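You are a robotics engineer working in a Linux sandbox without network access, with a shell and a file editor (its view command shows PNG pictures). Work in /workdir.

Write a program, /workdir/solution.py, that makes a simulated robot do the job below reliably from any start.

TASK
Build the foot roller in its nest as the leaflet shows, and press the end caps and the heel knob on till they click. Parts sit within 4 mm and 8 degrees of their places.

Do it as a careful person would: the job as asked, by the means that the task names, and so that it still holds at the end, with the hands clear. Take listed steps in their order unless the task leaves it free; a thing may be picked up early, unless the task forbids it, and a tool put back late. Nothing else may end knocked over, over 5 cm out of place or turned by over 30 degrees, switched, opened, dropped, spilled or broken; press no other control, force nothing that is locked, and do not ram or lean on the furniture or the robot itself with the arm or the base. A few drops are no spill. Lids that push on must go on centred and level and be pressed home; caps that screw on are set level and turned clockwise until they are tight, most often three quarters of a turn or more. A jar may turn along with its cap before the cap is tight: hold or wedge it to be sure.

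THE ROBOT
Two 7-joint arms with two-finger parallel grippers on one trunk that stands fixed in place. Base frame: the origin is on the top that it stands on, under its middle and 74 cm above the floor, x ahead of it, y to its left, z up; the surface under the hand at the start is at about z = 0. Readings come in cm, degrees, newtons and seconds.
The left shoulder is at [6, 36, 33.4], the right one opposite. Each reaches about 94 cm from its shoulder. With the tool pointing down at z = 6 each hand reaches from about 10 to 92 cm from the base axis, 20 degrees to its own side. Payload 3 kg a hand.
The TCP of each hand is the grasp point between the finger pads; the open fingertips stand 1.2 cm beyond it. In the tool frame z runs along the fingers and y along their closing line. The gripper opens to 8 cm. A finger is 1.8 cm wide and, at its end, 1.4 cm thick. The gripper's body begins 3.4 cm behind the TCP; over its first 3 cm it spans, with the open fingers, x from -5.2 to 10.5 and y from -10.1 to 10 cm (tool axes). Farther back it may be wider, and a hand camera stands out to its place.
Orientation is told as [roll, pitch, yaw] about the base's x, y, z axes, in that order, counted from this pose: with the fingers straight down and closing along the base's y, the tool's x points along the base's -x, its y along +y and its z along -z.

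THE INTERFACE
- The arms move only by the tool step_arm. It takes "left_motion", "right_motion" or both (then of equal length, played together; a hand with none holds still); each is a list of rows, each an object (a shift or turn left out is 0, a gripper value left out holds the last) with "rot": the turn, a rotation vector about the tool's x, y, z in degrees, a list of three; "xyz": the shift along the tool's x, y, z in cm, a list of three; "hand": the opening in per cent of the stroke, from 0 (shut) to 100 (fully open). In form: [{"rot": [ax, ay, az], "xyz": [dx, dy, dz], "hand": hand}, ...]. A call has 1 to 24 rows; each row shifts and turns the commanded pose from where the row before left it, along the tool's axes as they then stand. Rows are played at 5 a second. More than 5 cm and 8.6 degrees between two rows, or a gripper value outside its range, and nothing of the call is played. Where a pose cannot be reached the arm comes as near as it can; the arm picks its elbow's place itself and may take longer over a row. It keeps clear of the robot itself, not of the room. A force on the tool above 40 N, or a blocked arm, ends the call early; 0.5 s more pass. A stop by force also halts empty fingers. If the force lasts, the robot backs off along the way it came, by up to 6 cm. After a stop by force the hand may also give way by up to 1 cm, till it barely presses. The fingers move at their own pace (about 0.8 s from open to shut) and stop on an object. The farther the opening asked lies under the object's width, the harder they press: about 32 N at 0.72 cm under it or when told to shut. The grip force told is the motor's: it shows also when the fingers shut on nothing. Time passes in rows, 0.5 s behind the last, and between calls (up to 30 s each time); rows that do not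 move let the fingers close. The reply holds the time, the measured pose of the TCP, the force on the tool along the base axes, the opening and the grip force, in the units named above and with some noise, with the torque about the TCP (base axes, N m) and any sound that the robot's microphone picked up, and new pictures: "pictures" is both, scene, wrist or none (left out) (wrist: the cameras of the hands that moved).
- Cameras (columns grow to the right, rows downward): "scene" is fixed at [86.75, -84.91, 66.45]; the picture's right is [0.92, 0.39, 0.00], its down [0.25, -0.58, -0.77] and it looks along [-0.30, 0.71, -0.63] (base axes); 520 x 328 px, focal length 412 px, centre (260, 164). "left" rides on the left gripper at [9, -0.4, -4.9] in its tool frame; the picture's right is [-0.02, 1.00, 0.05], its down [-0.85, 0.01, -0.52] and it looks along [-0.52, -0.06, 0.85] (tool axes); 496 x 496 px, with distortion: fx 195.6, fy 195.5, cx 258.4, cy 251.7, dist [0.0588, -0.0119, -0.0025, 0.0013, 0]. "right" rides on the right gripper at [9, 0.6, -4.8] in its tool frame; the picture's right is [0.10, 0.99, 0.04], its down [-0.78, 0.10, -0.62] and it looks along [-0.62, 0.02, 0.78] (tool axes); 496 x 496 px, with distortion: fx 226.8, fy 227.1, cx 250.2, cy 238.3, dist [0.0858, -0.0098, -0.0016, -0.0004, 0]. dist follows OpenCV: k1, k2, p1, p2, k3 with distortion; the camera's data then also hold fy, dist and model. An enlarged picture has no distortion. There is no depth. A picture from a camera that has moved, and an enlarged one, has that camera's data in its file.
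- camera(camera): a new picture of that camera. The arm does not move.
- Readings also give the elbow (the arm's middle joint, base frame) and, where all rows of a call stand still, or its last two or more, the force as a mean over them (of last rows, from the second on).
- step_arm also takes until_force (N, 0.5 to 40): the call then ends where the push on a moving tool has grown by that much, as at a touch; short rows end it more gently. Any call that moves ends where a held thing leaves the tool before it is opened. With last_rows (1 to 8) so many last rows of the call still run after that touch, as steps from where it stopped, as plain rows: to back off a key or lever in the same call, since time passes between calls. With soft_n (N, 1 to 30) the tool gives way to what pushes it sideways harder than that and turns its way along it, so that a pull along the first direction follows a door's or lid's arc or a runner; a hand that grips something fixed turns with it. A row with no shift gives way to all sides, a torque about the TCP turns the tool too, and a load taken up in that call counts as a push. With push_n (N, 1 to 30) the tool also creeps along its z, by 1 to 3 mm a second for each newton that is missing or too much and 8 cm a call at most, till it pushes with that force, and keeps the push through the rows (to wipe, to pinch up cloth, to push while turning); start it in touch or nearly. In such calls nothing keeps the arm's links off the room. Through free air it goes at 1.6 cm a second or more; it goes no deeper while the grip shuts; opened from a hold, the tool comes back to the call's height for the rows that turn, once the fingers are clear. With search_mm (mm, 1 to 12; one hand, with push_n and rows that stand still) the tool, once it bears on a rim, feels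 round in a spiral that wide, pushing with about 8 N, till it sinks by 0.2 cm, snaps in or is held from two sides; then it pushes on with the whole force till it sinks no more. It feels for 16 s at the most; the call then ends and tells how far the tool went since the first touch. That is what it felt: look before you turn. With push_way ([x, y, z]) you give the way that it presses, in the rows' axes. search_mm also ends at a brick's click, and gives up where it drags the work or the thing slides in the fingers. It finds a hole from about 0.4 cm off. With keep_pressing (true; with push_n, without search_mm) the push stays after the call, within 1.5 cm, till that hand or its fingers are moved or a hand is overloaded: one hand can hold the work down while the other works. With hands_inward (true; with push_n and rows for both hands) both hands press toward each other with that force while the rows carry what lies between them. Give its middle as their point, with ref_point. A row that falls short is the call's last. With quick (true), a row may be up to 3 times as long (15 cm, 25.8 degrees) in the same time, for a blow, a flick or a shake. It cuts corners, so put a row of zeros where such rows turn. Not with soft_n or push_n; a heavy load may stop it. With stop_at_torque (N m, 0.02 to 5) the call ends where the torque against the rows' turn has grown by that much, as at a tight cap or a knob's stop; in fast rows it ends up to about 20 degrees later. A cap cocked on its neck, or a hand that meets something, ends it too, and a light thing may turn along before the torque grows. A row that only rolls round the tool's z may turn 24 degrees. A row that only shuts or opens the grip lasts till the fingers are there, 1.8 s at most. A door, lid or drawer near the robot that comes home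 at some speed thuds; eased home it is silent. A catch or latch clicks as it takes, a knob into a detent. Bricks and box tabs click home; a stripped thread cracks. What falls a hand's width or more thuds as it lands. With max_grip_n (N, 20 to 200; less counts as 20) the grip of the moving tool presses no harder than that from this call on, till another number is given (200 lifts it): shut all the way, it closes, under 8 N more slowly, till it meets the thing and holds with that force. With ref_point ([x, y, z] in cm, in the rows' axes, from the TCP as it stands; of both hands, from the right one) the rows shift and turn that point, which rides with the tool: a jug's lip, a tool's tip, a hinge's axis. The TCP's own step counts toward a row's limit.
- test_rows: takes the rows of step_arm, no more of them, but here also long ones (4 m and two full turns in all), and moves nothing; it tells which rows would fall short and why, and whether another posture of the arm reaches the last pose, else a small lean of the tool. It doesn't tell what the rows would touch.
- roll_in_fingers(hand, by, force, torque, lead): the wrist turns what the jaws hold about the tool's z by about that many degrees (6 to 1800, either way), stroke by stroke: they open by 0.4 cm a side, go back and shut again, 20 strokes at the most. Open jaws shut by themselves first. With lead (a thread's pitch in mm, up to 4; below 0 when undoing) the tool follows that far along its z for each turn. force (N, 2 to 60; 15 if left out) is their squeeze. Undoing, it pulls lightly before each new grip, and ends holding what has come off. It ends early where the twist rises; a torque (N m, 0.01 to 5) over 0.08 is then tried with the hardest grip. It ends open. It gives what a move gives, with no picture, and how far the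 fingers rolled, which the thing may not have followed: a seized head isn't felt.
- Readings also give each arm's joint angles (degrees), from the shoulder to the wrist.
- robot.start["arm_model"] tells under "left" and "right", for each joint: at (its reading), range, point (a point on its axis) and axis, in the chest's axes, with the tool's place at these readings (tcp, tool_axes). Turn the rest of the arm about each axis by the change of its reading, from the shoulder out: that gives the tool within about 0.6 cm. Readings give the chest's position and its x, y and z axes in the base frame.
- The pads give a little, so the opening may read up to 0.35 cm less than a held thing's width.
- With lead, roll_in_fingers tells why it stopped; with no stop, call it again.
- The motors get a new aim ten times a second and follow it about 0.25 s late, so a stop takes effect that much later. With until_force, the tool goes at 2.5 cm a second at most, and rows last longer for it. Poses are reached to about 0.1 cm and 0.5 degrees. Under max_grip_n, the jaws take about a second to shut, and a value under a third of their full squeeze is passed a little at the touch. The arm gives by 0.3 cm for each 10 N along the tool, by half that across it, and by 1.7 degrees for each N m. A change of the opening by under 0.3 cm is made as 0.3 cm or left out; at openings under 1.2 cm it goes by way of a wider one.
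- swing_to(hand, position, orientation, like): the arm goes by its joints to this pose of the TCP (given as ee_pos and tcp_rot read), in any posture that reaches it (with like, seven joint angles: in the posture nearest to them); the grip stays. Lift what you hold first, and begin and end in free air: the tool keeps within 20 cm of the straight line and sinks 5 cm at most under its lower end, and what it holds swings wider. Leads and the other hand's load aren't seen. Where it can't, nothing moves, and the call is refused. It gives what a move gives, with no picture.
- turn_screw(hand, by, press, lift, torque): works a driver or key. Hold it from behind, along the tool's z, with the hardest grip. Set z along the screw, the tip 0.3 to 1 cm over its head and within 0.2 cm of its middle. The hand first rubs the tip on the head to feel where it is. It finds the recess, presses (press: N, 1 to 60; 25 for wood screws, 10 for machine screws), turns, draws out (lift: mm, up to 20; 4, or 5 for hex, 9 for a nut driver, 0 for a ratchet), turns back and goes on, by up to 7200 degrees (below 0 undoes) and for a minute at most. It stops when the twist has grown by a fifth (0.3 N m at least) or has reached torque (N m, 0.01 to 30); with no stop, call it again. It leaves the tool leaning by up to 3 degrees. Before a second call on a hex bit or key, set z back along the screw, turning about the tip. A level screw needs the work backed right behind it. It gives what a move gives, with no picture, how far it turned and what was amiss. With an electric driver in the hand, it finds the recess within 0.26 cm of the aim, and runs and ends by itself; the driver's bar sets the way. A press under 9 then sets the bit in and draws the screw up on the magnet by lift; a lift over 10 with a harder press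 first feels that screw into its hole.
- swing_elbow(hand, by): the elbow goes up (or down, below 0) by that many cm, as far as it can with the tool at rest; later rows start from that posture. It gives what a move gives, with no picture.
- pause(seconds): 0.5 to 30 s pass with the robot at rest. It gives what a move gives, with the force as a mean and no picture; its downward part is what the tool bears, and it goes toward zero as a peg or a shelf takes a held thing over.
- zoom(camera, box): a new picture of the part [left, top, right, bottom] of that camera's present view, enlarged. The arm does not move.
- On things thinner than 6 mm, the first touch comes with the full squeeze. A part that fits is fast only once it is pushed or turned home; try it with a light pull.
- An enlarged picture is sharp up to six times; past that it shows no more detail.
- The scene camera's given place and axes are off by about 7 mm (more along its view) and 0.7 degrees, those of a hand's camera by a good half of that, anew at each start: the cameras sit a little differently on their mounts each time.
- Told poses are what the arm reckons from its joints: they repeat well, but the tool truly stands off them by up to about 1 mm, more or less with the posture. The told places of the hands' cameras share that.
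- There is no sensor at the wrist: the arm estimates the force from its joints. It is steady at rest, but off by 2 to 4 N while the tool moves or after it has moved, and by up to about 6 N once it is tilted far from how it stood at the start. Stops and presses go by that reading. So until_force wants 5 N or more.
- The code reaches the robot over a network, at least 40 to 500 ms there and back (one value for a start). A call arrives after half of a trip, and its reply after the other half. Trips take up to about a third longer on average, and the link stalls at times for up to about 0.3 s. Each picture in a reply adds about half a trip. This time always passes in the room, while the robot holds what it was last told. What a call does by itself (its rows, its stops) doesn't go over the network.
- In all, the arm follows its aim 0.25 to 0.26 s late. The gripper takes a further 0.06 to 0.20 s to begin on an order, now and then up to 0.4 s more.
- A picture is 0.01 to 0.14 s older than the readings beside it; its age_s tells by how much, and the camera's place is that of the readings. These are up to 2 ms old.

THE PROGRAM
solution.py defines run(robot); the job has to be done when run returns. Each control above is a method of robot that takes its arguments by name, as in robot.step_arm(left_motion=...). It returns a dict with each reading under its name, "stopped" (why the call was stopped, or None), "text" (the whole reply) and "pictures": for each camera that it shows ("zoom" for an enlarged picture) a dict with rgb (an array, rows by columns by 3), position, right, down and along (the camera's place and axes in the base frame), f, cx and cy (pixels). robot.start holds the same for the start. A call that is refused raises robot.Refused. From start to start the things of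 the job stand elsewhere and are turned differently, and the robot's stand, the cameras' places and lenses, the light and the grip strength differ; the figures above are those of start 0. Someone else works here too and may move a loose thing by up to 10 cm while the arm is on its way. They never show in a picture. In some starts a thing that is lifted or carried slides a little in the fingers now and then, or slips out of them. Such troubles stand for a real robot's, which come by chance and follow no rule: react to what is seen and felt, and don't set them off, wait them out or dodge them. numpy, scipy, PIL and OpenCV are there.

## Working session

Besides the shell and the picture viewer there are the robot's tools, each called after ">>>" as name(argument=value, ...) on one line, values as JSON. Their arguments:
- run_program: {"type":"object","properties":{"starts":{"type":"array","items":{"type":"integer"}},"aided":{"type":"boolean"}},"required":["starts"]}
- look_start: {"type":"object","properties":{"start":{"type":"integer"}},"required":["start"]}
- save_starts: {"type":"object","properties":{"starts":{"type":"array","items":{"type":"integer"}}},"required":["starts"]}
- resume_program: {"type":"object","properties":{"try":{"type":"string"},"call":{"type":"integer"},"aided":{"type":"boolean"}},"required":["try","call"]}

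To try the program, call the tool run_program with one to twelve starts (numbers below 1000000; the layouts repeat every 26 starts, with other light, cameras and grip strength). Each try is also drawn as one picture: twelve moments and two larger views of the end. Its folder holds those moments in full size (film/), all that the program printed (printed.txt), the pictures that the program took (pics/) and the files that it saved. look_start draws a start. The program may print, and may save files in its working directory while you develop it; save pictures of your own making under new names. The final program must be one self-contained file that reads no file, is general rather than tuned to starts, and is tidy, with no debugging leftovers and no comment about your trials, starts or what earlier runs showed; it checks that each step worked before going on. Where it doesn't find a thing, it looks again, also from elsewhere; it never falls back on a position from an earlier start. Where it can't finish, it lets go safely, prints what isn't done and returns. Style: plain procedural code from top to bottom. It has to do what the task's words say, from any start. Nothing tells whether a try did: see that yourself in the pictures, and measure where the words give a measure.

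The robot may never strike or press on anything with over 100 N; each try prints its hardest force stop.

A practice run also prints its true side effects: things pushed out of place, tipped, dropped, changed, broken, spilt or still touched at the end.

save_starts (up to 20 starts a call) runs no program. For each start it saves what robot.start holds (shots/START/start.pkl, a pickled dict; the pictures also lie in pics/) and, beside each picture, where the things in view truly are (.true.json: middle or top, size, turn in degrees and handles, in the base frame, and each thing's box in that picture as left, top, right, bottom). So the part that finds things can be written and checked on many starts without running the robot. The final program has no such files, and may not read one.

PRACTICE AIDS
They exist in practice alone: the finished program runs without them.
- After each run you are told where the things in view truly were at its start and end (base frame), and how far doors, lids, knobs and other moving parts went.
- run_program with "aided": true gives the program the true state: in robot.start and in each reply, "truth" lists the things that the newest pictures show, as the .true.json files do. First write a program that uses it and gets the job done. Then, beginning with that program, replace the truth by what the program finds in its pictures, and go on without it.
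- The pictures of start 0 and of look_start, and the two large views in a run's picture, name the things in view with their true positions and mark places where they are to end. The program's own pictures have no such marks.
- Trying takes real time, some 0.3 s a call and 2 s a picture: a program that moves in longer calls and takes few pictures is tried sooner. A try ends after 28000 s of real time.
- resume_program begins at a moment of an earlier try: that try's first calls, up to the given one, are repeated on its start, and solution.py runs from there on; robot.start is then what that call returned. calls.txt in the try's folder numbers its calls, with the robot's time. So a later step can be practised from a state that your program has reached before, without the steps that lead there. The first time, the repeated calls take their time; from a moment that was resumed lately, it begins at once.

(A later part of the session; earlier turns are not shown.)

View /workdir/v/a.png

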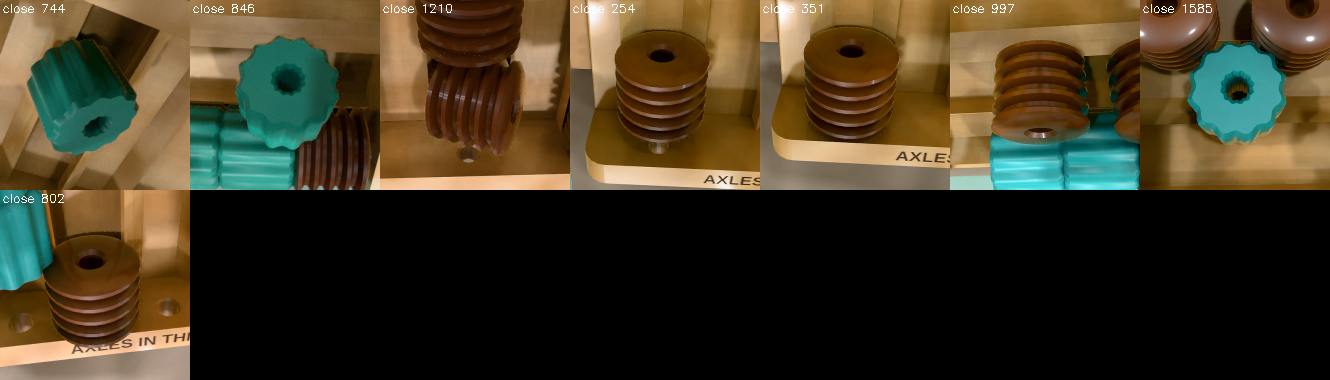

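```bash
cd /workdir && wc -l src/*.py && cat src/1_core.py
```

```text
  455 src/1_core.py
  159 src/2_see.py
  152 src/3_frame.py
  308 src/4_parts.py
  364 src/5_handle.py
  298 src/6_job.py
   39 src/dbg.py
   26 src/e10.py
   11 src/e11.py
   36 src/e7.py
   12 src/e8.py
    8 src/e9.py
 1868 total
"""Builds the foot roller: three rows of rollers with their axles, the end caps, the heel knob.

Lengths are in cm and angles in degrees. Work coordinates have their origin on the board under
the middle of the frame's middle row, x away from the knob's socket and y toward the side from
which the axles go in. They are scaled with the kit, so that the rows lie 6 apart.
"""
from itertools import chain, islice, product

import cv2
import numpy as np
from scipy.ndimage import gaussian_filter, gaussian_filter1d
from scipy.spatial.transform import Rotation

X, Y, Z = np.eye(3)
HANDS = ("left", "right")
OTHER = {"left": "right", "right": "left"}
SIDE = {"left": 1, "right": -1}

# The kit, in work coordinates.
ROWS = (6.0, 0.0, -6.0)
WALL_IN, WALL_OUT, WALL_TOP, WALL_LOW = 5.958, 7.131, 4.068, 2.314
HOLE_Z, ROLLER_Z, TABLE_Z = 2.95, 2.75, -0.5
ROLLER_LENGTH, AXLE_TIP = 2.895, 16.8
SOCKET = np.array([-11.817, 0.0, 2.325])
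HOLDER = np.array([-14.0, 35.3, 1.3])
FRAME_BOXES = np.array(
    [((-14.21, -6, 0), (9.07, 6, 1.017)), ((-13.2, -1.4, 0), (-10.4, 1.4, SOCKET[2]))]
    + [((x0, y, 0), (9.08, y + WALL_OUT - WALL_IN, top)) for y in (-WALL_OUT, WALL_IN)
       for x0, top in ((-14.27, WALL_LOW), (-8.95, 3.3), (-8.33, WALL_TOP))]
    + [((x + dx, -6, 0), (x + dx + 0.12, 6, 1.923)) for x in ROWS for dx in (-1.71, 1.59)])
BOARD_BOXES = np.array(
    [((-19.8, -35.8, -1), (11, 38.8, 0)), ((-15.5, -8.3, 0), (10.2, 8.3, 0.7)),
     ((-15.2, 34.1, 0), (-12.8, 36.5, 1.3))]
    + [((x - 1.4, 33.8, 0), (x + 1.4, 36.8, 0.3)) for x in (6.3, 0.4, -5.5)]
    + [((x - 1.1, y - 0.5, 0), (x + 1.1, y + 0.5, 1.6))
       for x in (-9.3, -13.2, -17.1) for y in (15.5, 24.2)])
LEAFLET_WIDTH, LEAFLET_SLANT, LEAFLET_LEAN = 41.0, 30.0, 31.0

# Each part is turned about its axis: convex pieces, given as (place along the axis, radius).
# A part's centre is where it is gripped. The axis points to the tip, the bore or the peg.
BALL = [(-1.75 * np.cos(t), 1.75 * np.sin(t)) for t in np.linspace(0.1, 3.04, 16)]
SHAPES = {
    "brown": [[(-1.447, 1.7), (1.447, 1.7)]],
    "teal": [[(-1.447, 1.66), (1.447, 1.66)]],
    "axle": [[(-1.03, 0.6), (-0.9, 0.88), (-0.6, 1.05), (1.02, 1.05)],
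             [(1.02, 0.36), (AXLE_TIP - 0.7, 0.36), (AXLE_TIP, 0.12)]],
    "cap": [[(-1.05, 0.6), (-0.92, 0.88), (-0.62, 1.05), (1.05, 1.05)]],
    "knob": [BALL, [(1.6, 0.7), (2.0, 1.05), (2.45, 1.15)], [(2.45, 0.55), (3.4, 0.55), (3.55, 0.42)]],
}

COLOURS = ("brown", "teal")
PATTERN = (("brown", "teal", "teal", "brown"),
           ("teal", "brown", "brown", "teal"),
           ("brown", "teal", "teal", "brown"))
GRIP_DEPTH = {"brown": 0.45, "teal": 0.45, "axle": 0.35, "cap": 0.6, "knob": 0.15}
STORES = {"brown": (-4, -25), "teal": (-4, -25), "axle": (-8, 21), "cap": (-4, 39), "knob": (-4, 39)}
STAGES = ((2, 15), (2, 22), (-2, 28), (2, -14), (-9, -14), (-4, -26))
LEANS = [(-25, 0), (0, 25), (15, 0), (0, -25), (0, 0), (-20, 30), (-20, -30), (25, 25), (25, -25)]
NUDGES = ((0, 0, 0), (0, 0, 0.25), (0, 0, -0.25), (0, 0, 0), (0.25, 0, 0), (-0.25, 0, 0), (0, 0, 0.6))
COUNT = {"brown": 6, "teal": 6, "axle": 3, "cap": 3, "knob": 1}
HOVER = 5.0   # the height from which a hand comes down
SLACK = 0.25  # how much closer to things than planned a load may be brought, once it is held
GIVE_UP = 4   # after so many failed grips, a thing is no longer counted as a part
SURE = 0.4    # the least score at which a part counts as seen

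NOW = {}      # the latest readings
ARM = {}      # each arm's joints
ORDERED = {}  # the pose that each hand was last told to take
EYE = {}      # each hand camera's mount and its correction
WORK = {}     # where the frame and the leaflet stand
HELD = {}     # what each hand holds, in tool coordinates
PARTS = []    # the parts seen so far, in base coordinates
MISSED = []   # the grips that have failed: the part's place and the tool's axes


# ---------------------------------------------------------------- geometry

def norm(v):
    return np.linalg.norm(v, axis=-1)


def unit(v):
    return v / (norm(v)[..., None] + 1e-12)


def turn(axis, degrees=1.0):
    return Rotation.from_rotvec(np.radians(degrees) * np.asarray(axis)).as_matrix()


def angle(a, b):
    return np.degrees(np.arccos(np.clip(unit(a) @ unit(b), -1, 1)))


def basis(axis, up):
    """Axes with x along axis and z as near to up as can be."""
    across = unit(np.cross(up + [1e-6, 2e-6, 0], axis))
    return np.c_[axis, across, np.cross(axis, across)]


def circle_round(axis):
    turns = np.linspace(0, 2 * np.pi, 40, endpoint=False)
    return np.c_[np.cos(turns), np.sin(turns)] @ basis(axis, Z).T[1:]


def to_base(point):
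    return WORK["origin"] + WORK["scale"] * np.asarray(point, float) @ WORK["axes"].T


def to_work(point):
    return (point - WORK["origin"]) @ WORK["axes"] / WORK["scale"]


def heading_of(way):
    x, y, _ = way @ WORK["axes"]
    return np.degrees(np.arctan2(y, x))


def tool_axes(heading, lean=0.0, roll=0.0):
    """Fingers down with the camera toward heading; a lean over 0 lowers the camera."""
    return WORK["axes"] @ turn(Z, heading) @ turn(X, roll) @ turn(Y, lean) @ np.diag([1.0, -1, -1])


def note(reply):
    heard = str(reply.get("heard", ""))
    NOW.update(reply, clicks=NOW.get("clicks", 0) + ("snap" in heard or "click" in heard))
    if reply.get("stopped") or heard: log("   !!", str(reply.get("stopped")).replace("the force on the tool changed by as much as was asked; the commanded pose now lies on the row's line, as far along as the tool got", "touch"), heard) #D
    return reply


def pose(hand):
    tilt = Rotation.from_euler("xyz", NOW[hand + "_tcp_rot"], degrees=True).as_matrix()
    return np.array(NOW[hand + "_ee_pos"], float), tilt @ np.diag([-1.0, 1, -1])


def joints(hand):
    return np.array(NOW[hand + "_joint angles"], float)


def opening(hand):
    return NOW[hand + "_grip_width"]


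def force(hand):
    return np.array(NOW[hand + "_wrist_force"], float)


def carried(part, place, axes):
    """A part given in tool coordinates, in base coordinates."""
    return dict(part, centre=place + axes @ part["centre"], axis=axes @ part["axis"])


def in_tool(part, place, axes):
    return dict(part, centre=(part["centre"] - place) @ axes, axis=part["axis"] @ axes)


def pieces(kind):
    return [WORK["scale"] * np.array(piece) for piece in SHAPES[kind]]


def width_of(kind):
    return 2 * pieces(kind)[0][:, 1].max()


def girth(load):
    """How thick a load is between the fingers: an axle may be held by its shaft."""
    return 0.72 if load["kind"] == "axle" and norm(load["centre"]) > 1.8 else width_of(load["kind"])


# ---------------------------------------------------------------- the arms

def load_arms(start):
    for hand in HANDS:
        arm = {key: np.array(value, float) for key, value in start["arm_model"][hand].items()}
        arm["point"] += start["chest position"]
        arm["tcp"] += start["chest position"]
        arm["axis"] = unit(arm["axis"])
        arm["tool_axes"] = Rotation.from_matrix(arm["tool_axes"].T).as_matrix()
        ARM[hand], ORDERED[hand] = arm, pose(hand)


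def forward(hand, q):
    """The tool's place and axes, and each joint's point and axis, at joint angles q."""
    arm = ARM[hand]
    turns = Rotation.from_rotvec(np.radians(q - arm["at"])[:, None] * arm["axis"]).as_matrix()
    total, shift, points, ways = np.eye(3), np.zeros(3), [], []
    for point, way, step in zip(arm["point"], arm["axis"], turns):
        points.append(total @ point + shift)
        ways.append(total @ way)
        total = total @ step
        shift = points[-1] - total @ point
    return total @ arm["tcp"] + shift, total @ arm["tool_axes"], np.array(points), np.array(ways)


def solve(hand, place, axes, q):
    """Joint angles near q for a pose, well inside their ranges and with the elbow up, or None."""
    low = ARM[hand]["range"][:, 0] + [10, 8, 10, 32, 10, 6, 5]
    high = ARM[hand]["range"][:, 1] - [10, 8, 10, 8, 10, 6, 5]
    upright = np.array([0, 0, 1e-5, 0, 1e-6, 0, 0])
    q = np.array(q, float)
    for _ in range(60):
        at, stand, points, ways = forward(hand, q)
        error = np.r_[place - at, 20 * Rotation.from_matrix(axes @ stand.T).as_rotvec()]
        jacobian = np.radians(np.c_[np.cross(ways, at - points), 20 * ways])
        over = np.clip(q, low, high) - q
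        limit = 0.01 * (over != 0)
        damping = np.diag(limit + upright + 2e-5 + 1e-4 * min(error @ error, 30))
        step = np.linalg.solve(jacobian @ jacobian.T + damping,
                               jacobian @ error + limit * over - upright * q)
        q += step * 20 / max(20, abs(step).max())
        if abs(step).max() < 0.1:
            break
    return q if norm(error) + 0.05 * abs(over).max() < 0.15 else None


def postures(hand, place, axes):
    """The postures that reach a pose, the most upright one first."""
    out = place - 21 * axes[:, 2] - ARM[hand]["point"][0]
    if norm(out) > 81:
        return []
    azimuth = np.degrees(np.arctan2(out[1], out[0]))
    yaw = np.degrees(np.arctan2(-axes[0, 1], axes[1, 1]))
    wrist = (SIDE[hand] * (yaw - azimuth) + 225) % 360 - 225
    found = [solve(hand, place, axes, [-SIDE[hand] * azimuth, 30, 0, 110, 0, 40, last])
             for last in (wrist, wrist - 360, wrist + 360) if -245 < last < 155]
    return sorted((q for q in found if q is not None and abs(q[2]) < 30 and abs(q[4]) < 85), key=lambda q: abs(q[2]))


# ---------------------------------------------------------------- keeping clear

def part_balls(part):
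    """Balls (x, y, z, radius) that stand for a part."""
    balls = []
    for piece in pieces(part["kind"]):
        first, last = piece[0, 0], piece[-1, 0]
        along = np.linspace(first, last, 12) if last - first > 5 else [(first + last) / 2]
        balls += [(*(part["centre"] + t * part["axis"]), 1.05 * piece[:, 1].max()) for t in along]
    return np.array(balls)


def hand_balls(hand, place, axes, width, load=None):
    """Balls for a gripper and its load."""
    half = width / 2
    balls = [(x, side * (half + y), z, 0.25) for x in (-0.65, 0.65) for side in (-1, 1)
             for y, z in ((0.25, 0.95), (1.15, 0.9), (1.2, -0.4))]
    balls += [(0, side * (half + 1.4), -2.2, 1.1) for side in (-1, 1)]
    balls += [(0, y, z, radius) for y in np.linspace(-8.2, 8.2, 9) for z, radius in ((-5.5, 2.6), (-8.5, 3))]
    balls += [(x, y, -3.9, 0.7) for x in (-1.5, 1.5) for y in (-9.8, 9.8)]
    balls += [(-4.5, y, z, 1.1) for y in (-1, 1) for z in (-4.6, -7.2)]
    balls += [(0, 0, -13.5, 5), (0, 0, -18, 5.2), (0, 0, -24, 5.2), (6, 0, -8.5, 1.8)]
    balls += [(*(EYE[hand]["place"] - 1.6 * EYE[hand]["axes"][:, 2]), 2.8)]
    balls = np.vstack([balls] + ([part_balls(load)] if load else []))
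    return np.c_[place + balls[:, :3] @ axes.T, balls[:, 3]]


def arm_balls(hand, q):
    """Balls for the elbow, the forearm and the wrist."""
    _, _, points, ways = forward(hand, q)
    elbow, wrist, left = points[3], points[5], ways[5]
    back = ways[4] * np.sign(ways[4] @ (elbow - wrist))
    return np.array([(*elbow, 10), (*wrist, 5.8), (*(wrist + 8 * left), 5.6),
                     (*(wrist + 10 * back + 7 * left), 5), (*(wrist + 20 * back + left), 6.5),
                     (*(wrist + 29 * back), 7), (*(wrist + points[6]) / 2, 5.2)])


def body_balls(hand, q):
    place, axes = forward(hand, q)[:2]
    return np.r_[hand_balls(hand, place, axes, opening(hand), HELD.get(hand)), arm_balls(hand, q)]


def box_gap(excess):
    return norm(np.maximum(excess, 0)) + np.minimum(excess.max(-1), 0)


def ball_gap(balls, others):
    return (norm(balls[:, None, :3] - others[:, :3]) - balls[:, None, 3] - others[:, 3]).min()


def leaflet_gap(points):
    front, along, up = np.moveaxis((points - WORK["leaflet"][0]) @ WORK["leaflet"][1], -1, 0)
    cos, sin = np.cos(np.radians(LEAFLET_LEAN)), np.sin(np.radians(LEAFLET_LEAN))
    return np.max([front * cos + up * sin, abs(along) - LEAFLET_WIDTH / 2 - 1,
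                   up - LEAFLET_SLANT * cos, -front - 20], 0) - 0.4 - 0.04 * up.clip(0, 26)


def clearance(balls):
    """The least gap between balls and the table, the kit, the leaflet and the robot's feet."""
    points, scale = balls[:, :3], WORK["scale"]
    local = to_work(points)
    boxes = np.r_[FRAME_BOXES, BOARD_BOXES]
    excess = np.maximum(boxes[:, 0] - local[:, None], local[:, None] - boxes[:, 1])
    gaps = [scale * (local[:, 2] - TABLE_Z), scale * box_gap(excess).min(1), leaflet_gap(points)]
    for part in PARTS:
        along = (points - part["centre"]) @ part["axis"]
        out = norm(points - part["centre"] - along[:, None] * part["axis"])
        for piece in pieces(part["kind"]):
            beyond = np.maximum(piece[0, 0] - along, along - piece[-1, 0])
            gaps.append(box_gap(np.c_[beyond, out - piece[:, 1].max()]))
    feet = [(0, 0, z, 7 if z < 10 else 3.5) for z in range(0, 70, 3)]
    feet += [(*ARM[hand]["point"][0, :2], z, radius) for hand in HANDS
             for z, radius in ((0, 10), (7, 8), (14, 7), (21, 7.5), (33, 11))]
    return min((np.min(gaps, 0) - balls[:, 3]).min(), ball_gap(balls, np.array(feet)))


def reach(hand, poses, width, margin=0.0, beside=None):
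    """Joint angles at the first pose, from which the arm passes through all poses, or None."""
    def free(balls, gap):
        return clearance(np.vstack(balls)) > gap and (beside is None or ball_gap(np.vstack(balls), beside) > 2)

    if not free([hand_balls(hand, place, axes, width) for place, axes in poses], margin):
        return None
    for first in postures(hand, *poses[0]):
        path = [first]
        for place, axes in poses[1:]:
            q = solve(hand, place, axes, path[-1])
            if q is None or abs(q - path[-1]).max() > 60:
                break
            path.append(q)
        if len(path) == len(poses) and free([arm_balls(hand, q) for q in path], max(margin, 1)):
            return first
    return None


# ---------------------------------------------------------------- moving

def twist(stand, axes):
    return Rotation.from_matrix(stand.T @ axes).as_rotvec(degrees=True)


def rows_along(hand, poses):
    return [{"xyz": ((place - start) @ stand).tolist(), "rot": twist(stand, axes).tolist()}
            for (start, stand), (place, axes) in zip([ORDERED[hand]] + poses, poses)]


def between(first, last, share):
    return first[0] + share * (last[0] - first[0]), first[1] @ turn(twist(first[1], last[1]), share)


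def line_to(hand, place, axes, count):
    return [between(ORDERED[hand], (place, axes), (i + 1) / count) for i in range(count)]


def play(robot, ways, **options):
    """Moves one hand or both through their poses, one pose a row; tells whether nothing stopped them."""
    rows = {hand + "_motion": rows_along(hand, way) for hand, way in ways.items()}
    stopped = note(robot.step_arm(**rows, **options))["stopped"]
    if stopped and "force" not in stopped:
        note(robot.pause(seconds=1))
    ORDERED.update({hand: pose(hand) if stopped else way[-1] for hand, way in ways.items()})
    return not stopped


def glide(robot, hand, place, axes=None, step=2.0, **options):
    """A short straight move, by step each row; tells whether the tool got there."""
    start, stand = ORDERED[hand]
    axes = stand if axes is None else axes
    count = int(min(max(norm(place - start) / step, norm(twist(stand, axes)) / 6), 23)) + 1
    free = play(robot, {hand: line_to(hand, place, axes, count)}, **options)
    short = norm(pose(hand)[0] - place) > 0.4
    if free and norm(pose(hand)[0] - place) > 0.25: log("   glide off", hand, (pose(hand)[0] - place) @ WORK["axes"], force(hand) @ WORK["axes"]) #D
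    if short and norm(force(hand)) < 5:
        ORDERED[hand] = pose(hand)
    return free and not short


def set_jaws(robot, hand, width):
    note(robot.step_arm(**{hand + "_motion": [{"hand": float(np.clip(width / 0.08, 0, 100))}]}))


def route(hand, goal):
    """Poses, each with its posture, that lead to the goal posture clear of everything; or None.

    Only close to its two ends may the way pass as near to things as those ends lie, and only
    close to its start as near to the ends of the joints' ranges.
    """
    start, other = joints(hand), body_balls(OTHER[hand], joints(OTHER[hand]))
    ends = np.array([forward(hand, q)[0] for q in (start, goal)])

    def gap(balls):
        return min(clearance(balls), ball_gap(balls, other) - 1)

    def hand_gap(place, axes):
        return gap(hand_balls(hand, place, axes, opening(hand), HELD.get(hand)))

    hand_gaps = np.array([hand_gap(*forward(hand, q)[:2]) for q in (start, goal)]) - 0.2
    arm_gaps = np.array([gap(arm_balls(hand, q)) for q in (start, goal)]) - 0.3
    ahead, aside = WORK["axes"][:, 0], SIDE[hand] * WORK["axes"][:, 1]
    detours = sorted((up * Z + out * ahead + back * aside
                      for up, out, back in product((0, 1.5, 3, 7, 14, 24), (0, 9, 20), (0, 15, -10))), key=norm)
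    shares = np.linspace(0, 1, 4 + int(max(abs(goal - start).max() / 8, norm(ends[1] - ends[0]) / 2)))
    arch = [(share, np.sin(np.pi * share)) for share in shares]
    gate = [(0, 0), (0, 0.3), (0, 0.6)] + [(share, 1) for share in shares] + [(1, 0.6), (1, 0.3), (1, 0)]
    for margin, detour, stops in product((2.0, 1.0), detours, (arch, gate)):
        path = []
        for share, out in stops:
            q = start + share * (goal - start)
            place, axes = ends[0] + share * (ends[1] - ends[0]) + out * detour, forward(hand, q)[1]
            away = margin * norm(place - ends)
            if hand_gap(place, axes) < min(margin, *(hand_gaps + 0.15 * away)):
                break
            solved = solve(hand, place, axes, q) if share or out else None
            if solved is not None or share > 0.25 or norm(place - forward(hand, q)[0]) > 4:
                q = solved
            if q is None or gap(arm_balls(hand, q)) < min(margin, *(arm_gaps + 0.02 * away)):
                break
            path.append((place, axes, q))
        else:
            return path
    return None


def follow(robot, hand, goal):
    """Leads the tool to where a posture has it; tells whether it got there.

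    It starts and stops softly. The elbow sags on a long way, so it is raised after each stretch.
    """
    path = route(hand, goal)
    if path is None:
        log("   no route", hand, joints(hand).round(), goal.round()) #D
        return False
    step = 1.8 if hand in HELD else 2.8
    rows = np.cumsum([0] + [max(norm(b[0] - a[0]) / step, norm(twist(a[1], b[1])) / 5, 1e-6)
                            for a, b in zip(path, path[1:])])
    even = np.linspace(0, 1, int(rows[-1]) + 3)[1:]
    stops = np.interp(even - 0.09 * np.sin(2 * np.pi * even), rows / rows[-1], range(len(path))) * (1 - 1e-9)
    for stretch in np.array_split(stops, len(stops) // 24 + 1):
        poses = [between(path[int(stop)], path[int(stop) + 1], stop % 1) for stop in stretch]
        ORDERED[hand] = pose(hand)
        tried = robot.test_rows(**{hand + "_motion": rows_along(hand, poses)})
        if hand + " hand would fall short" in tried: log("   would fall short", hand, joints(hand).round(), goal.round(), tried[hand + " hand would fall short"]) #D
        if hand + " hand would fall short" in tried or not play(robot, {hand: poses}):
            return False
        if abs(joints(hand)[2]) > abs(path[round(stretch[-1])][2][2]) + 22:
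            before = joints(hand) #D
            note(robot.swing_elbow(hand=hand, by=20))
            if abs(before[2]) > 60: log("   swung", hand, before.round(), joints(hand).round()) #D
    ORDERED[hand] = pose(hand)
    if abs(joints(hand) - goal).max() > 35 or norm(pose(hand)[0] - path[-1][0]) > 0.3 or clearance(arm_balls(hand, joints(hand))) < 2: log("   posture", hand, goal.round(), joints(hand).round(), pose(hand)[0] - poses[-1][0], clearance(arm_balls(hand, joints(hand)))) #D
    return norm(pose(hand)[0] - path[-1][0]) < 1


def park(robot, hand):
    out = to_base([10, 45 * SIDE[hand], 0]) - ARM[hand]["point"][0]
    q = np.array([-SIDE[hand] * np.degrees(np.arctan2(out[1], out[0])) - 50, -28, 0, 150, 0, 58, -45])
    return norm(forward(hand, q)[0] - pose(hand)[0]) < 3 or follow(robot, hand, q)


def travel(robot, hand, goal):
    """Parks the other arm and leads this one to the goal: straight there, or else by way of its own parking place."""
    if not park(robot, OTHER[hand]) and not (park(robot, hand) and park(robot, OTHER[hand])):
        return False
    if follow(robot, hand, goal):
        return True
    return not NOW["stopped"] and park(robot, hand) and follow(robot, hand, goal)
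```

```bash
cd /workdir && cat src/5_handle.py
```

```text
# ---------------------------------------------------------------- looking round

def forget(part):
    PARTS[:] = [other for other in PARTS if other is not part]


def loose(*kinds):
    return [part for part in PARTS if part["kind"] in kinds and not part.get("fitted")]


def misses(part):
    return sum(norm(place - part["centre"]) < 1.2 for place, _ in MISSED)


def frame_ball():
    return np.array([[*to_base([-2.5, 0, 2]), 16]])


def look_at(robot, hand, target, headings, distances, balls=None, leans=LEANS):
    """A picture of the target from an empty hand that goes there for it, or None."""
    q = lookout(hand, target, headings, leans, distances)
    if q is None or not travel(robot, hand, q):
        return None
    if opening(hand) < 7.5:
        set_jaws(robot, hand, 8)
    return snap(robot, hand, balls)


def measure_frame(robot):
    """Finds the frame and the leaflet, and calibrates both hand cameras on the frame."""
    overview = [as_view(picture, camera) for camera, picture in robot.start["pictures"].items()]
    for v in overview: keep(v, "start") #D
    for _ in range(3):
        find_board(overview)
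        find_leaflet(overview)
        views = [look_at(robot, hand, to_base([-2.5, 0, 2]), [30 + 60 * i], [21], frame_ball(), LEANS[i % 4:] + LEANS)
                 for hand in HANDS for i in range(6)]
        share = fit_frame(list(filter(None, views)), [3, 3, 1, 3, 0.04], (0.5, 0.35, 0.25, 0.2, 0.15), True, True)
        log("frame", share, len(list(filter(None, views))), WORK["origin"], -heading_of(X), WORK["scale"] * 100, EYE["left"]["error"], EYE["right"]["error"]) #D
        if share > 0.7:
            note_board_colour(list(filter(None, views)) + overview)
            return True
        for hand in HANDS:
            overview += filter(None, [look_at(robot, hand, WORK["origin"], range(0, 360, 60), [40, 30])])
            park(robot, hand)
        overview.append(as_view(robot.camera(camera="scene")["pictures"]["scene"], "scene"))
    return False


def survey(robot, kinds, middle, facing=1):
    """Looks for loose parts of these kinds round a place."""
    headings = [facing * heading for heading in (90, 60, 120, 30, -90, -60, -120, 0, 180)]
    for hand in sorted(HANDS, key=lambda hand: -SIDE[hand] * middle[1]):
        view = look_at(robot, hand, to_base([*middle, 1]), headings, [25, 32])
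        if view:
            find_parts(view, kinds, middle, (18, 14))
            keep(view, "survey", kinds=kinds, middle=middle); log("survey", hand, kinds, middle, [(k, len(loose(k))) for k in kinds]) #D
            return


def search(robot, kind, near):
    """Looks over the board and the table round it, outward from near, till all parts of this kind are seen."""
    places = [(x, y) for x in (-4, -26) for y in range(-54, 55, 18) if x > -20 or abs(y) > 30]
    places = [tuple(near)] + sorted(places, key=lambda place: norm(np.subtract(place, near)))
    for middle, facing in product(places, (1, -1)):
        survey(robot, (kind,), middle, facing)
        if all_seen(kind):
            return


# ---------------------------------------------------------------- planning a grip

def aim(load, axes, centre, axis):
    """The tool's pose, turned from axes as little as can be, that lays its load at centre along axis."""
    now = axes @ load["axis"]
    if load["kind"] in COLOURS and now @ axis < 0:
        axis = -axis
    axes = turn(unit(np.cross(now, axis) + 1e-9 * Z), angle(now, axis)) @ axes
    return centre - axes @ load["centre"], axes


def grips(part):
    """Poses of the tool that grip a part and have not failed on it, the plainest first, each with its opening."""
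    kind = part["kind"]
    if kind == "axle":
        stands = [(180, 9), (180, 14), (180, 5), (180, 0), (180, -15), (0, 0), (0, -25)]
    elif abs(part["axis"][2]) > 0.7:
        stands = [(spin, lean) for lean in (0, -44, 24) for spin in range(0, 360, 45)]
    elif kind == "knob":
        stands = [(spin, lean) for spin in (0, 25, -25, 180, 155, -155) for lean in (-44, -34, 0, 20, -18)]
    else:
        stands = [(spin, lean) for spins in ((180, 0), (90, -90)) for lean in (0, 12, -25) for spin in spins]
    failed = [axes for place, axes in MISSED if norm(place - part["centre"]) < 1.2]
    rolls, spots = (0, 6, -6, 12, -12, 22, -22), {"axle": (-0.2, 2.3, 4.5, 7), "cap": (-0.2,)}.get(kind, (0,))
    tiers = [(1.4, 0.7, 0.45, 0.25)] if kind == "axle" else [(1.4, 0.7), (0.45, 0.25)]
    for spot, plays, roll, (spin, lean), shy in product(spots, tiers, rolls, stands, (0, 0.3)):
        axes = tool_axes(heading_of(part["axis"]) + spin, lean, roll)
        place = part["centre"] + spot * part["axis"] - (GRIP_DEPTH[kind] + shy) * axes[:, 2]
        widths = [girth(in_tool(part, place, axes)) + play for play in plays]
        widths = [width for width in widths if clearance(hand_balls("left", place, axes, width)) > 0.08]
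        if widths and sum(norm(twist(axes, other)) < 8 for other in failed) < 2:
            yield (place, axes), widths[0]


def delivery(hand, load, goal, slack=0.0):
    """The posture from which a load can be brought along the way that a goal gives, or None."""
    for roll, heading in product((0, 8, -8, 20, -20), goal["headings"]):
        stand = tool_axes(heading, 0, roll)
        place, axes = aim(load, stand, np.zeros(3), WORK["axes"] @ goal["axis"])
        if norm(twist(stand, axes)) < goal["lean"] + 20 * slack:
            poses = [(place + centre, axes) for centre in to_base(goal["way"])]
            q = reach(hand, poses, width_of(load["kind"]) + 0.6, -slack)
            if q is not None:
                return q
    return None


def approach(hand, grip, width):
    """A plan: the hand, the posture from which it comes down to a grip, the grip and the opening; or None."""
    q = reach(hand, [(grip[0] + HOVER * Z, grip[1]), grip], width)
    return None if q is None else (hand, q, grip, width)


def strained(q):
    """Whether the elbow is nearly folded or the wrist nearly straight; the arm may then turn itself over."""
    return q[3] > 160 or q[5] < 5


def plan_grip(part, goal, easy):
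    """A plan to grip a part so that it can be brought to the goal, or None; with easy, in no strained posture."""
    options = sorted(product(enumerate(grips(part)), enumerate(goal["hands"])),
                     key=lambda option: option[0][0] + 24 * option[1][0])
    for (_, (grip, width)), (_, hand) in options:
        plan = delivery(hand, in_tool(part, *grip), goal) is not None and approach(hand, grip, width)
        if plan and not (easy and strained(plan[1])):
            return plan
    return None


def in_the_way(part, goal):
    return norm((to_work(part_balls(part)[:, :3])[:, None] - goal["way"])[..., :2]).min() < 4.5


def plan_relay(part, goal, wanted):
    """How to grip a part and where to lay it down, so that it is out of the goal's way and can be gripped for it."""
    plans = sorted(filter(None, (approach(hand, *grip) for grip, hand in product(grips(part), HANDS))),
                   key=lambda plan: strained(plan[1]))
    for easy, (lying, stage) in product((True, False), stages(part["kind"])):
        if plans and not in_the_way(lying, goal) and (not wanted or plan_grip(lying, goal, easy)):
            for plan in plans:
                if delivery(plan[0], in_tool(part, *plan[2]), stage) is not None:
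                    return plan, stage
    return None, None


def plan_move(part, goal, wanted):
    """How to grip a part, and the stage to lay it on first if it is not wanted or cannot be gripped for the goal."""
    forget(part)
    plan, stage = wanted and (plan_grip(part, goal, True) or plan_grip(part, goal, False)), None
    if not plan:
        plan, stage = plan_relay(part, goal, wanted)
    PARTS.append(part)
    return plan, stage


def next_move(kind, goal):
    """The part to take next, with its plan: one in the goal's way, one of this kind, or one that crowds it."""
    wanted = sorted(loose(kind), key=lambda part: (misses(part) // 2, norm(to_work(part["centre"]) - goal["way"][0])))
    others = [part for part in loose(*COUNT) if misses(part) < GIVE_UP]
    blocking = [part for part in others if in_the_way(part, goal) or in_frame(*to_work(part["centre"])[:2])]
    crowding = [part for first in wanted for part in others
                if part["kind"] != kind and ball_gap(part_balls(part), part_balls(first)) < 4]
    for part in blocking + wanted + crowding:
        t0 = time.process_time() #D
        plan, stage = plan_move(part, goal, part["kind"] == kind)
        log("fetch", show(part), plan and (plan[0], plan[1].round().astype(int).tolist(), np.round(WORK["axes"].T @ plan[2][1][:, 2], 2).tolist(), round(float(plan[3]), 2)), stage and stage["way"][1], time.process_time() - t0) #D
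        if plan:
            return part, plan, stage
    return None, None, None


def stages(kind):
    """Free places on the board to lay a part down: the part as it would lie, and the goal for that."""
    for dip, (x, y), heading in product((None,) if kind == "axle" else (None, 25), STAGES, (90, -90, 60, -60, 180)):
        lying, part = resting(kind, x, y, heading), resting(kind, x, y, heading, dip)
        balls = part_balls(lying)
        if clearance(balls + [0, 0, 1, 0]) > 0 and (abs(to_work(balls[:, :3])[:, :2] + [4, 0]) < [12, 33]).all():
            centre = to_work(part["centre"]) + 0.1 * Z
            yield lying, {"hands": sorted(HANDS, key=lambda hand: -SIDE[hand] * y), "lean": 50,
                          "way": [centre + HOVER * Z, centre], "axis": part["axis"] @ WORK["axes"],
                          "headings": [heading + spin for spin in (180, 0, 90, -90)]}


# ---------------------------------------------------------------- taking and carrying

def holds(hand):
    """Whether the fingers still have their load; if not, it is noted where it went missing."""
    if hand in HELD and opening(hand) < 0.25 * girth(HELD[hand]):
        WORK["lost"] = HELD[hand]["kind"], to_work(pose(hand)[0])[:2]
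        log("   LOST", hand, HELD[hand]["kind"], to_work(pose(hand)[0])) #D
        del HELD[hand]
    return hand in HELD


def load_at(hand):
    return to_work(carried(HELD[hand], *pose(hand))["centre"])


def move_load(robot, hand, point, axis, step=1.0, **options):
    """Moves what the hand holds to a point and lays it along an axis, both in work coordinates."""
    if not holds(hand):
        return False
    place, axes = aim(HELD[hand], ORDERED[hand][1], to_base(point), WORK["axes"] @ axis)
    return glide(robot, hand, place, axes, step, **options)


def rise(robot, hand, height=HOVER):
    glide(robot, hand, pose(hand)[0] + height * Z, step=1.0)


def let_go(robot, hand, fitted=False):
    """Opens the fingers and lifts the hand; tells whether they still had their load."""
    if norm(ORDERED[hand][0] - pose(hand)[0]) > 0.15:
        glide(robot, hand, *pose(hand), step=0.3)
    had = holds(hand)
    if had:
        PARTS.append(dict(carried(HELD.pop(hand), *pose(hand)), fitted=fitted))
        set_jaws(robot, hand, opening(hand) + 0.8)
        log("  let go", show(PARTS[-1])) #D
    rise(robot, hand)
    return had


def snap_part(robot, hand, part, margin=1.8):
    return snap(robot, hand, part_balls(part) + [0, 0, 0, margin])


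def inspect(robot, hand):
    """Measures how the load sits in the fingers, in which it may have slid; of an axle, only its head.

    One picture tells a slight tilt poorly from a shift, so only a plain change is fully believed.
    """
    place, axes = pose(hand)
    kind = HELD[hand]["kind"]
    guess = dict(carried(HELD[hand], place, axes), kind="cap" if kind == "axle" else kind)
    view = snap_part(robot, hand, guess, 1.2)
    true = true_of(robot, dict(guess, kind=kind)) #D
    across = np.cross(axes[:, 1], unit(guess["centre"] - view["place"]))
    nearer = slide(view, guess, np.arange(-1, 1.05, 0.1)[:, None] * across)
    swivel = 4 if kind == "knob" else 0
    starts = [shifted(nearer, basis(guess["axis"], axes[:, 1]), [0, 0, 0, 0, 3 * a, 3 * b])
              for a, b in product({0, -swivel, swivel}, repeat=2)]
    part = max((fit_part(view, start, axes, [0.3, 0.05, 0.3, swivel, 4, swivel]) for start in starts),
               key=lambda fit: fit["score"])
    free = part #D
    if kind == "axle" or kind != "knob" and angle(part["axis"], guess["axis"]) < 6.5:
        part = fit_part(view, nearer, axes, [0.3, 0.05, 0.3, 0, 0, 0])
    shift = part["centre"] - guess["centre"]
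    keep(view, "held", guess=guess, fit=part, true=true); log("   inspect", kind, part["score"], shift @ axes, (57 * (free["axis"] - guess["axis"]) @ axes).round(1), "guess err", err_of(dict(guess, kind=kind), axes), opening(hand)) #D
    if part["score"] > SURE and norm(shift) < 1.5 * part["score"]:
        trust = 1 if kind == "knob" or norm(shift) > 0.35 else 0.5
        HELD[hand] = in_tool(dict(part, kind=kind, centre=guess["centre"] + trust * shift), place, axes)


def look_close(robot, hand, part):
    """Measures a part from close by; tells whether it is still there."""
    set_jaws(robot, hand, 8)
    view = snap_part(robot, hand, part)
    seen = find_near(view, part["kind"], part["centre"])
    keep(view, "close", guess=dict(part), fit=seen, true=true_of(robot, part)); log("  close", hand, show(seen), "err", err_of(seen, WORK["axes"])) #D
    if seen["score"] < SURE + (0.1 if misses(part) == 0 else -0.1):
        forget(part)
        WORK["lost"] = part["kind"], to_work(part["centre"])[:2]
        return False
    part.update(seen)
    return True


def take(robot, hand, part, place, axes, width):
    """Comes down on a part, shuts the fingers and lifts it; tells whether they have it."""
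    kind = part["kind"]
    set_jaws(robot, hand, width)
    if glide(robot, hand, place + 3.2 * Z, axes, until_force=10):
        if not glide(robot, hand, place, step=0.4, until_force=10):
            glide(robot, hand, pose(hand)[0] + 0.1 * Z)
    if norm(pose(hand)[0] - place) < 0.55:
        set_jaws(robot, hand, 0)
        log("  grip", opening(hand), width_of(kind), NOW[hand + "_finger_force"], force(hand), pose(hand)[0] - place) #D
        load = in_tool(part, *pose(hand))
        if abs(opening(hand) - girth(load)) < 0.2 * width_of(kind):
            forget(part)
            HELD[hand] = load
            load["centre"][1] = 0
            if kind != "knob":
                load["axis"] = unit(load["axis"] * (Y if abs(load["axis"][1]) > 0.7 else X + Z))
        else:
            set_jaws(robot, hand, width)
    else: log("  blocked", (pose(hand)[0] - place) @ WORK["axes"]) #D
    rise(robot, hand)
    return hand in HELD


def pick(robot, part, hand, q, grip, width):
    """Goes to a part and takes it, if it still lies as the plan supposed; tells whether the hand has it."""
    load = in_tool(part, *grip)
    if travel(robot, hand, q) and look_close(robot, hand, part):
        place, axes = aim(load, grip[1], part["centre"], part["axis"])
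        if norm(place - grip[0]) > 0.8 or norm(twist(grip[1], axes)) > 12:
            return False
        if take(robot, hand, part, place, axes, width):
            return True
    MISSED.append((part["centre"], grip[1]))
    return False


def carry(robot, hand, goal):
    """Brings the load to the start of the goal's way and sees how it then sits in the fingers."""
    def posture():
        found = (delivery(hand, HELD[hand], goal, slack) for slack in (0, SLACK))
        return next((q for q in found if q is not None), None)

    q = posture() if holds(hand) else None
    if q is None or not travel(robot, hand, q) or not holds(hand):
        return False
    inspect(robot, hand)
    return holds(hand) and posture() is not None


def set_down(robot, hand, stage=None):
    """Lays the load on the stage or another free place of the board, or at worst on whatever is under it."""
    if not holds(hand):
        return
    goals = chain([stage] if stage else [], (goal for _, goal in stages(HELD[hand]["kind"])))
    usable = (goal for goal in goals if holds(hand) and delivery(hand, HELD[hand], goal, SLACK) is not None)
    for goal in islice(usable, 4):
        if carry(robot, hand, goal):
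            move_load(robot, hand, goal["way"][0], goal["axis"])
            break
    if holds(hand):
        balls = part_balls(carried(HELD[hand], *pose(hand)))
        height = (to_work(balls[:, :3])[:, 2] - balls[:, 3]).min() - ground_at(*load_at(hand)[:2])
        glide(robot, hand, pose(hand)[0] - height * WORK["scale"] * Z, step=0.25, until_force=7)
        let_go(robot, hand)


def fetch(robot, kind, goal):
    """Brings a part of this kind to the start of the goal's way; returns the hand that has it, or None."""
    searched = False
    for _ in range(12):
        if "lost" in WORK:
            search(robot, *WORK.pop("lost"))
        if not searched and all(misses(part) >= GIVE_UP for part in loose(kind)):
            search(robot, kind, STORES[kind])
            searched = True
        part, plan, stage = next_move(kind, goal)
        if not plan:
            return None
        hand = plan[0]
        if pick(robot, part, *plan) and not stage and carry(robot, hand, goal):
            return hand
        set_down(robot, hand, stage)
    return None
```

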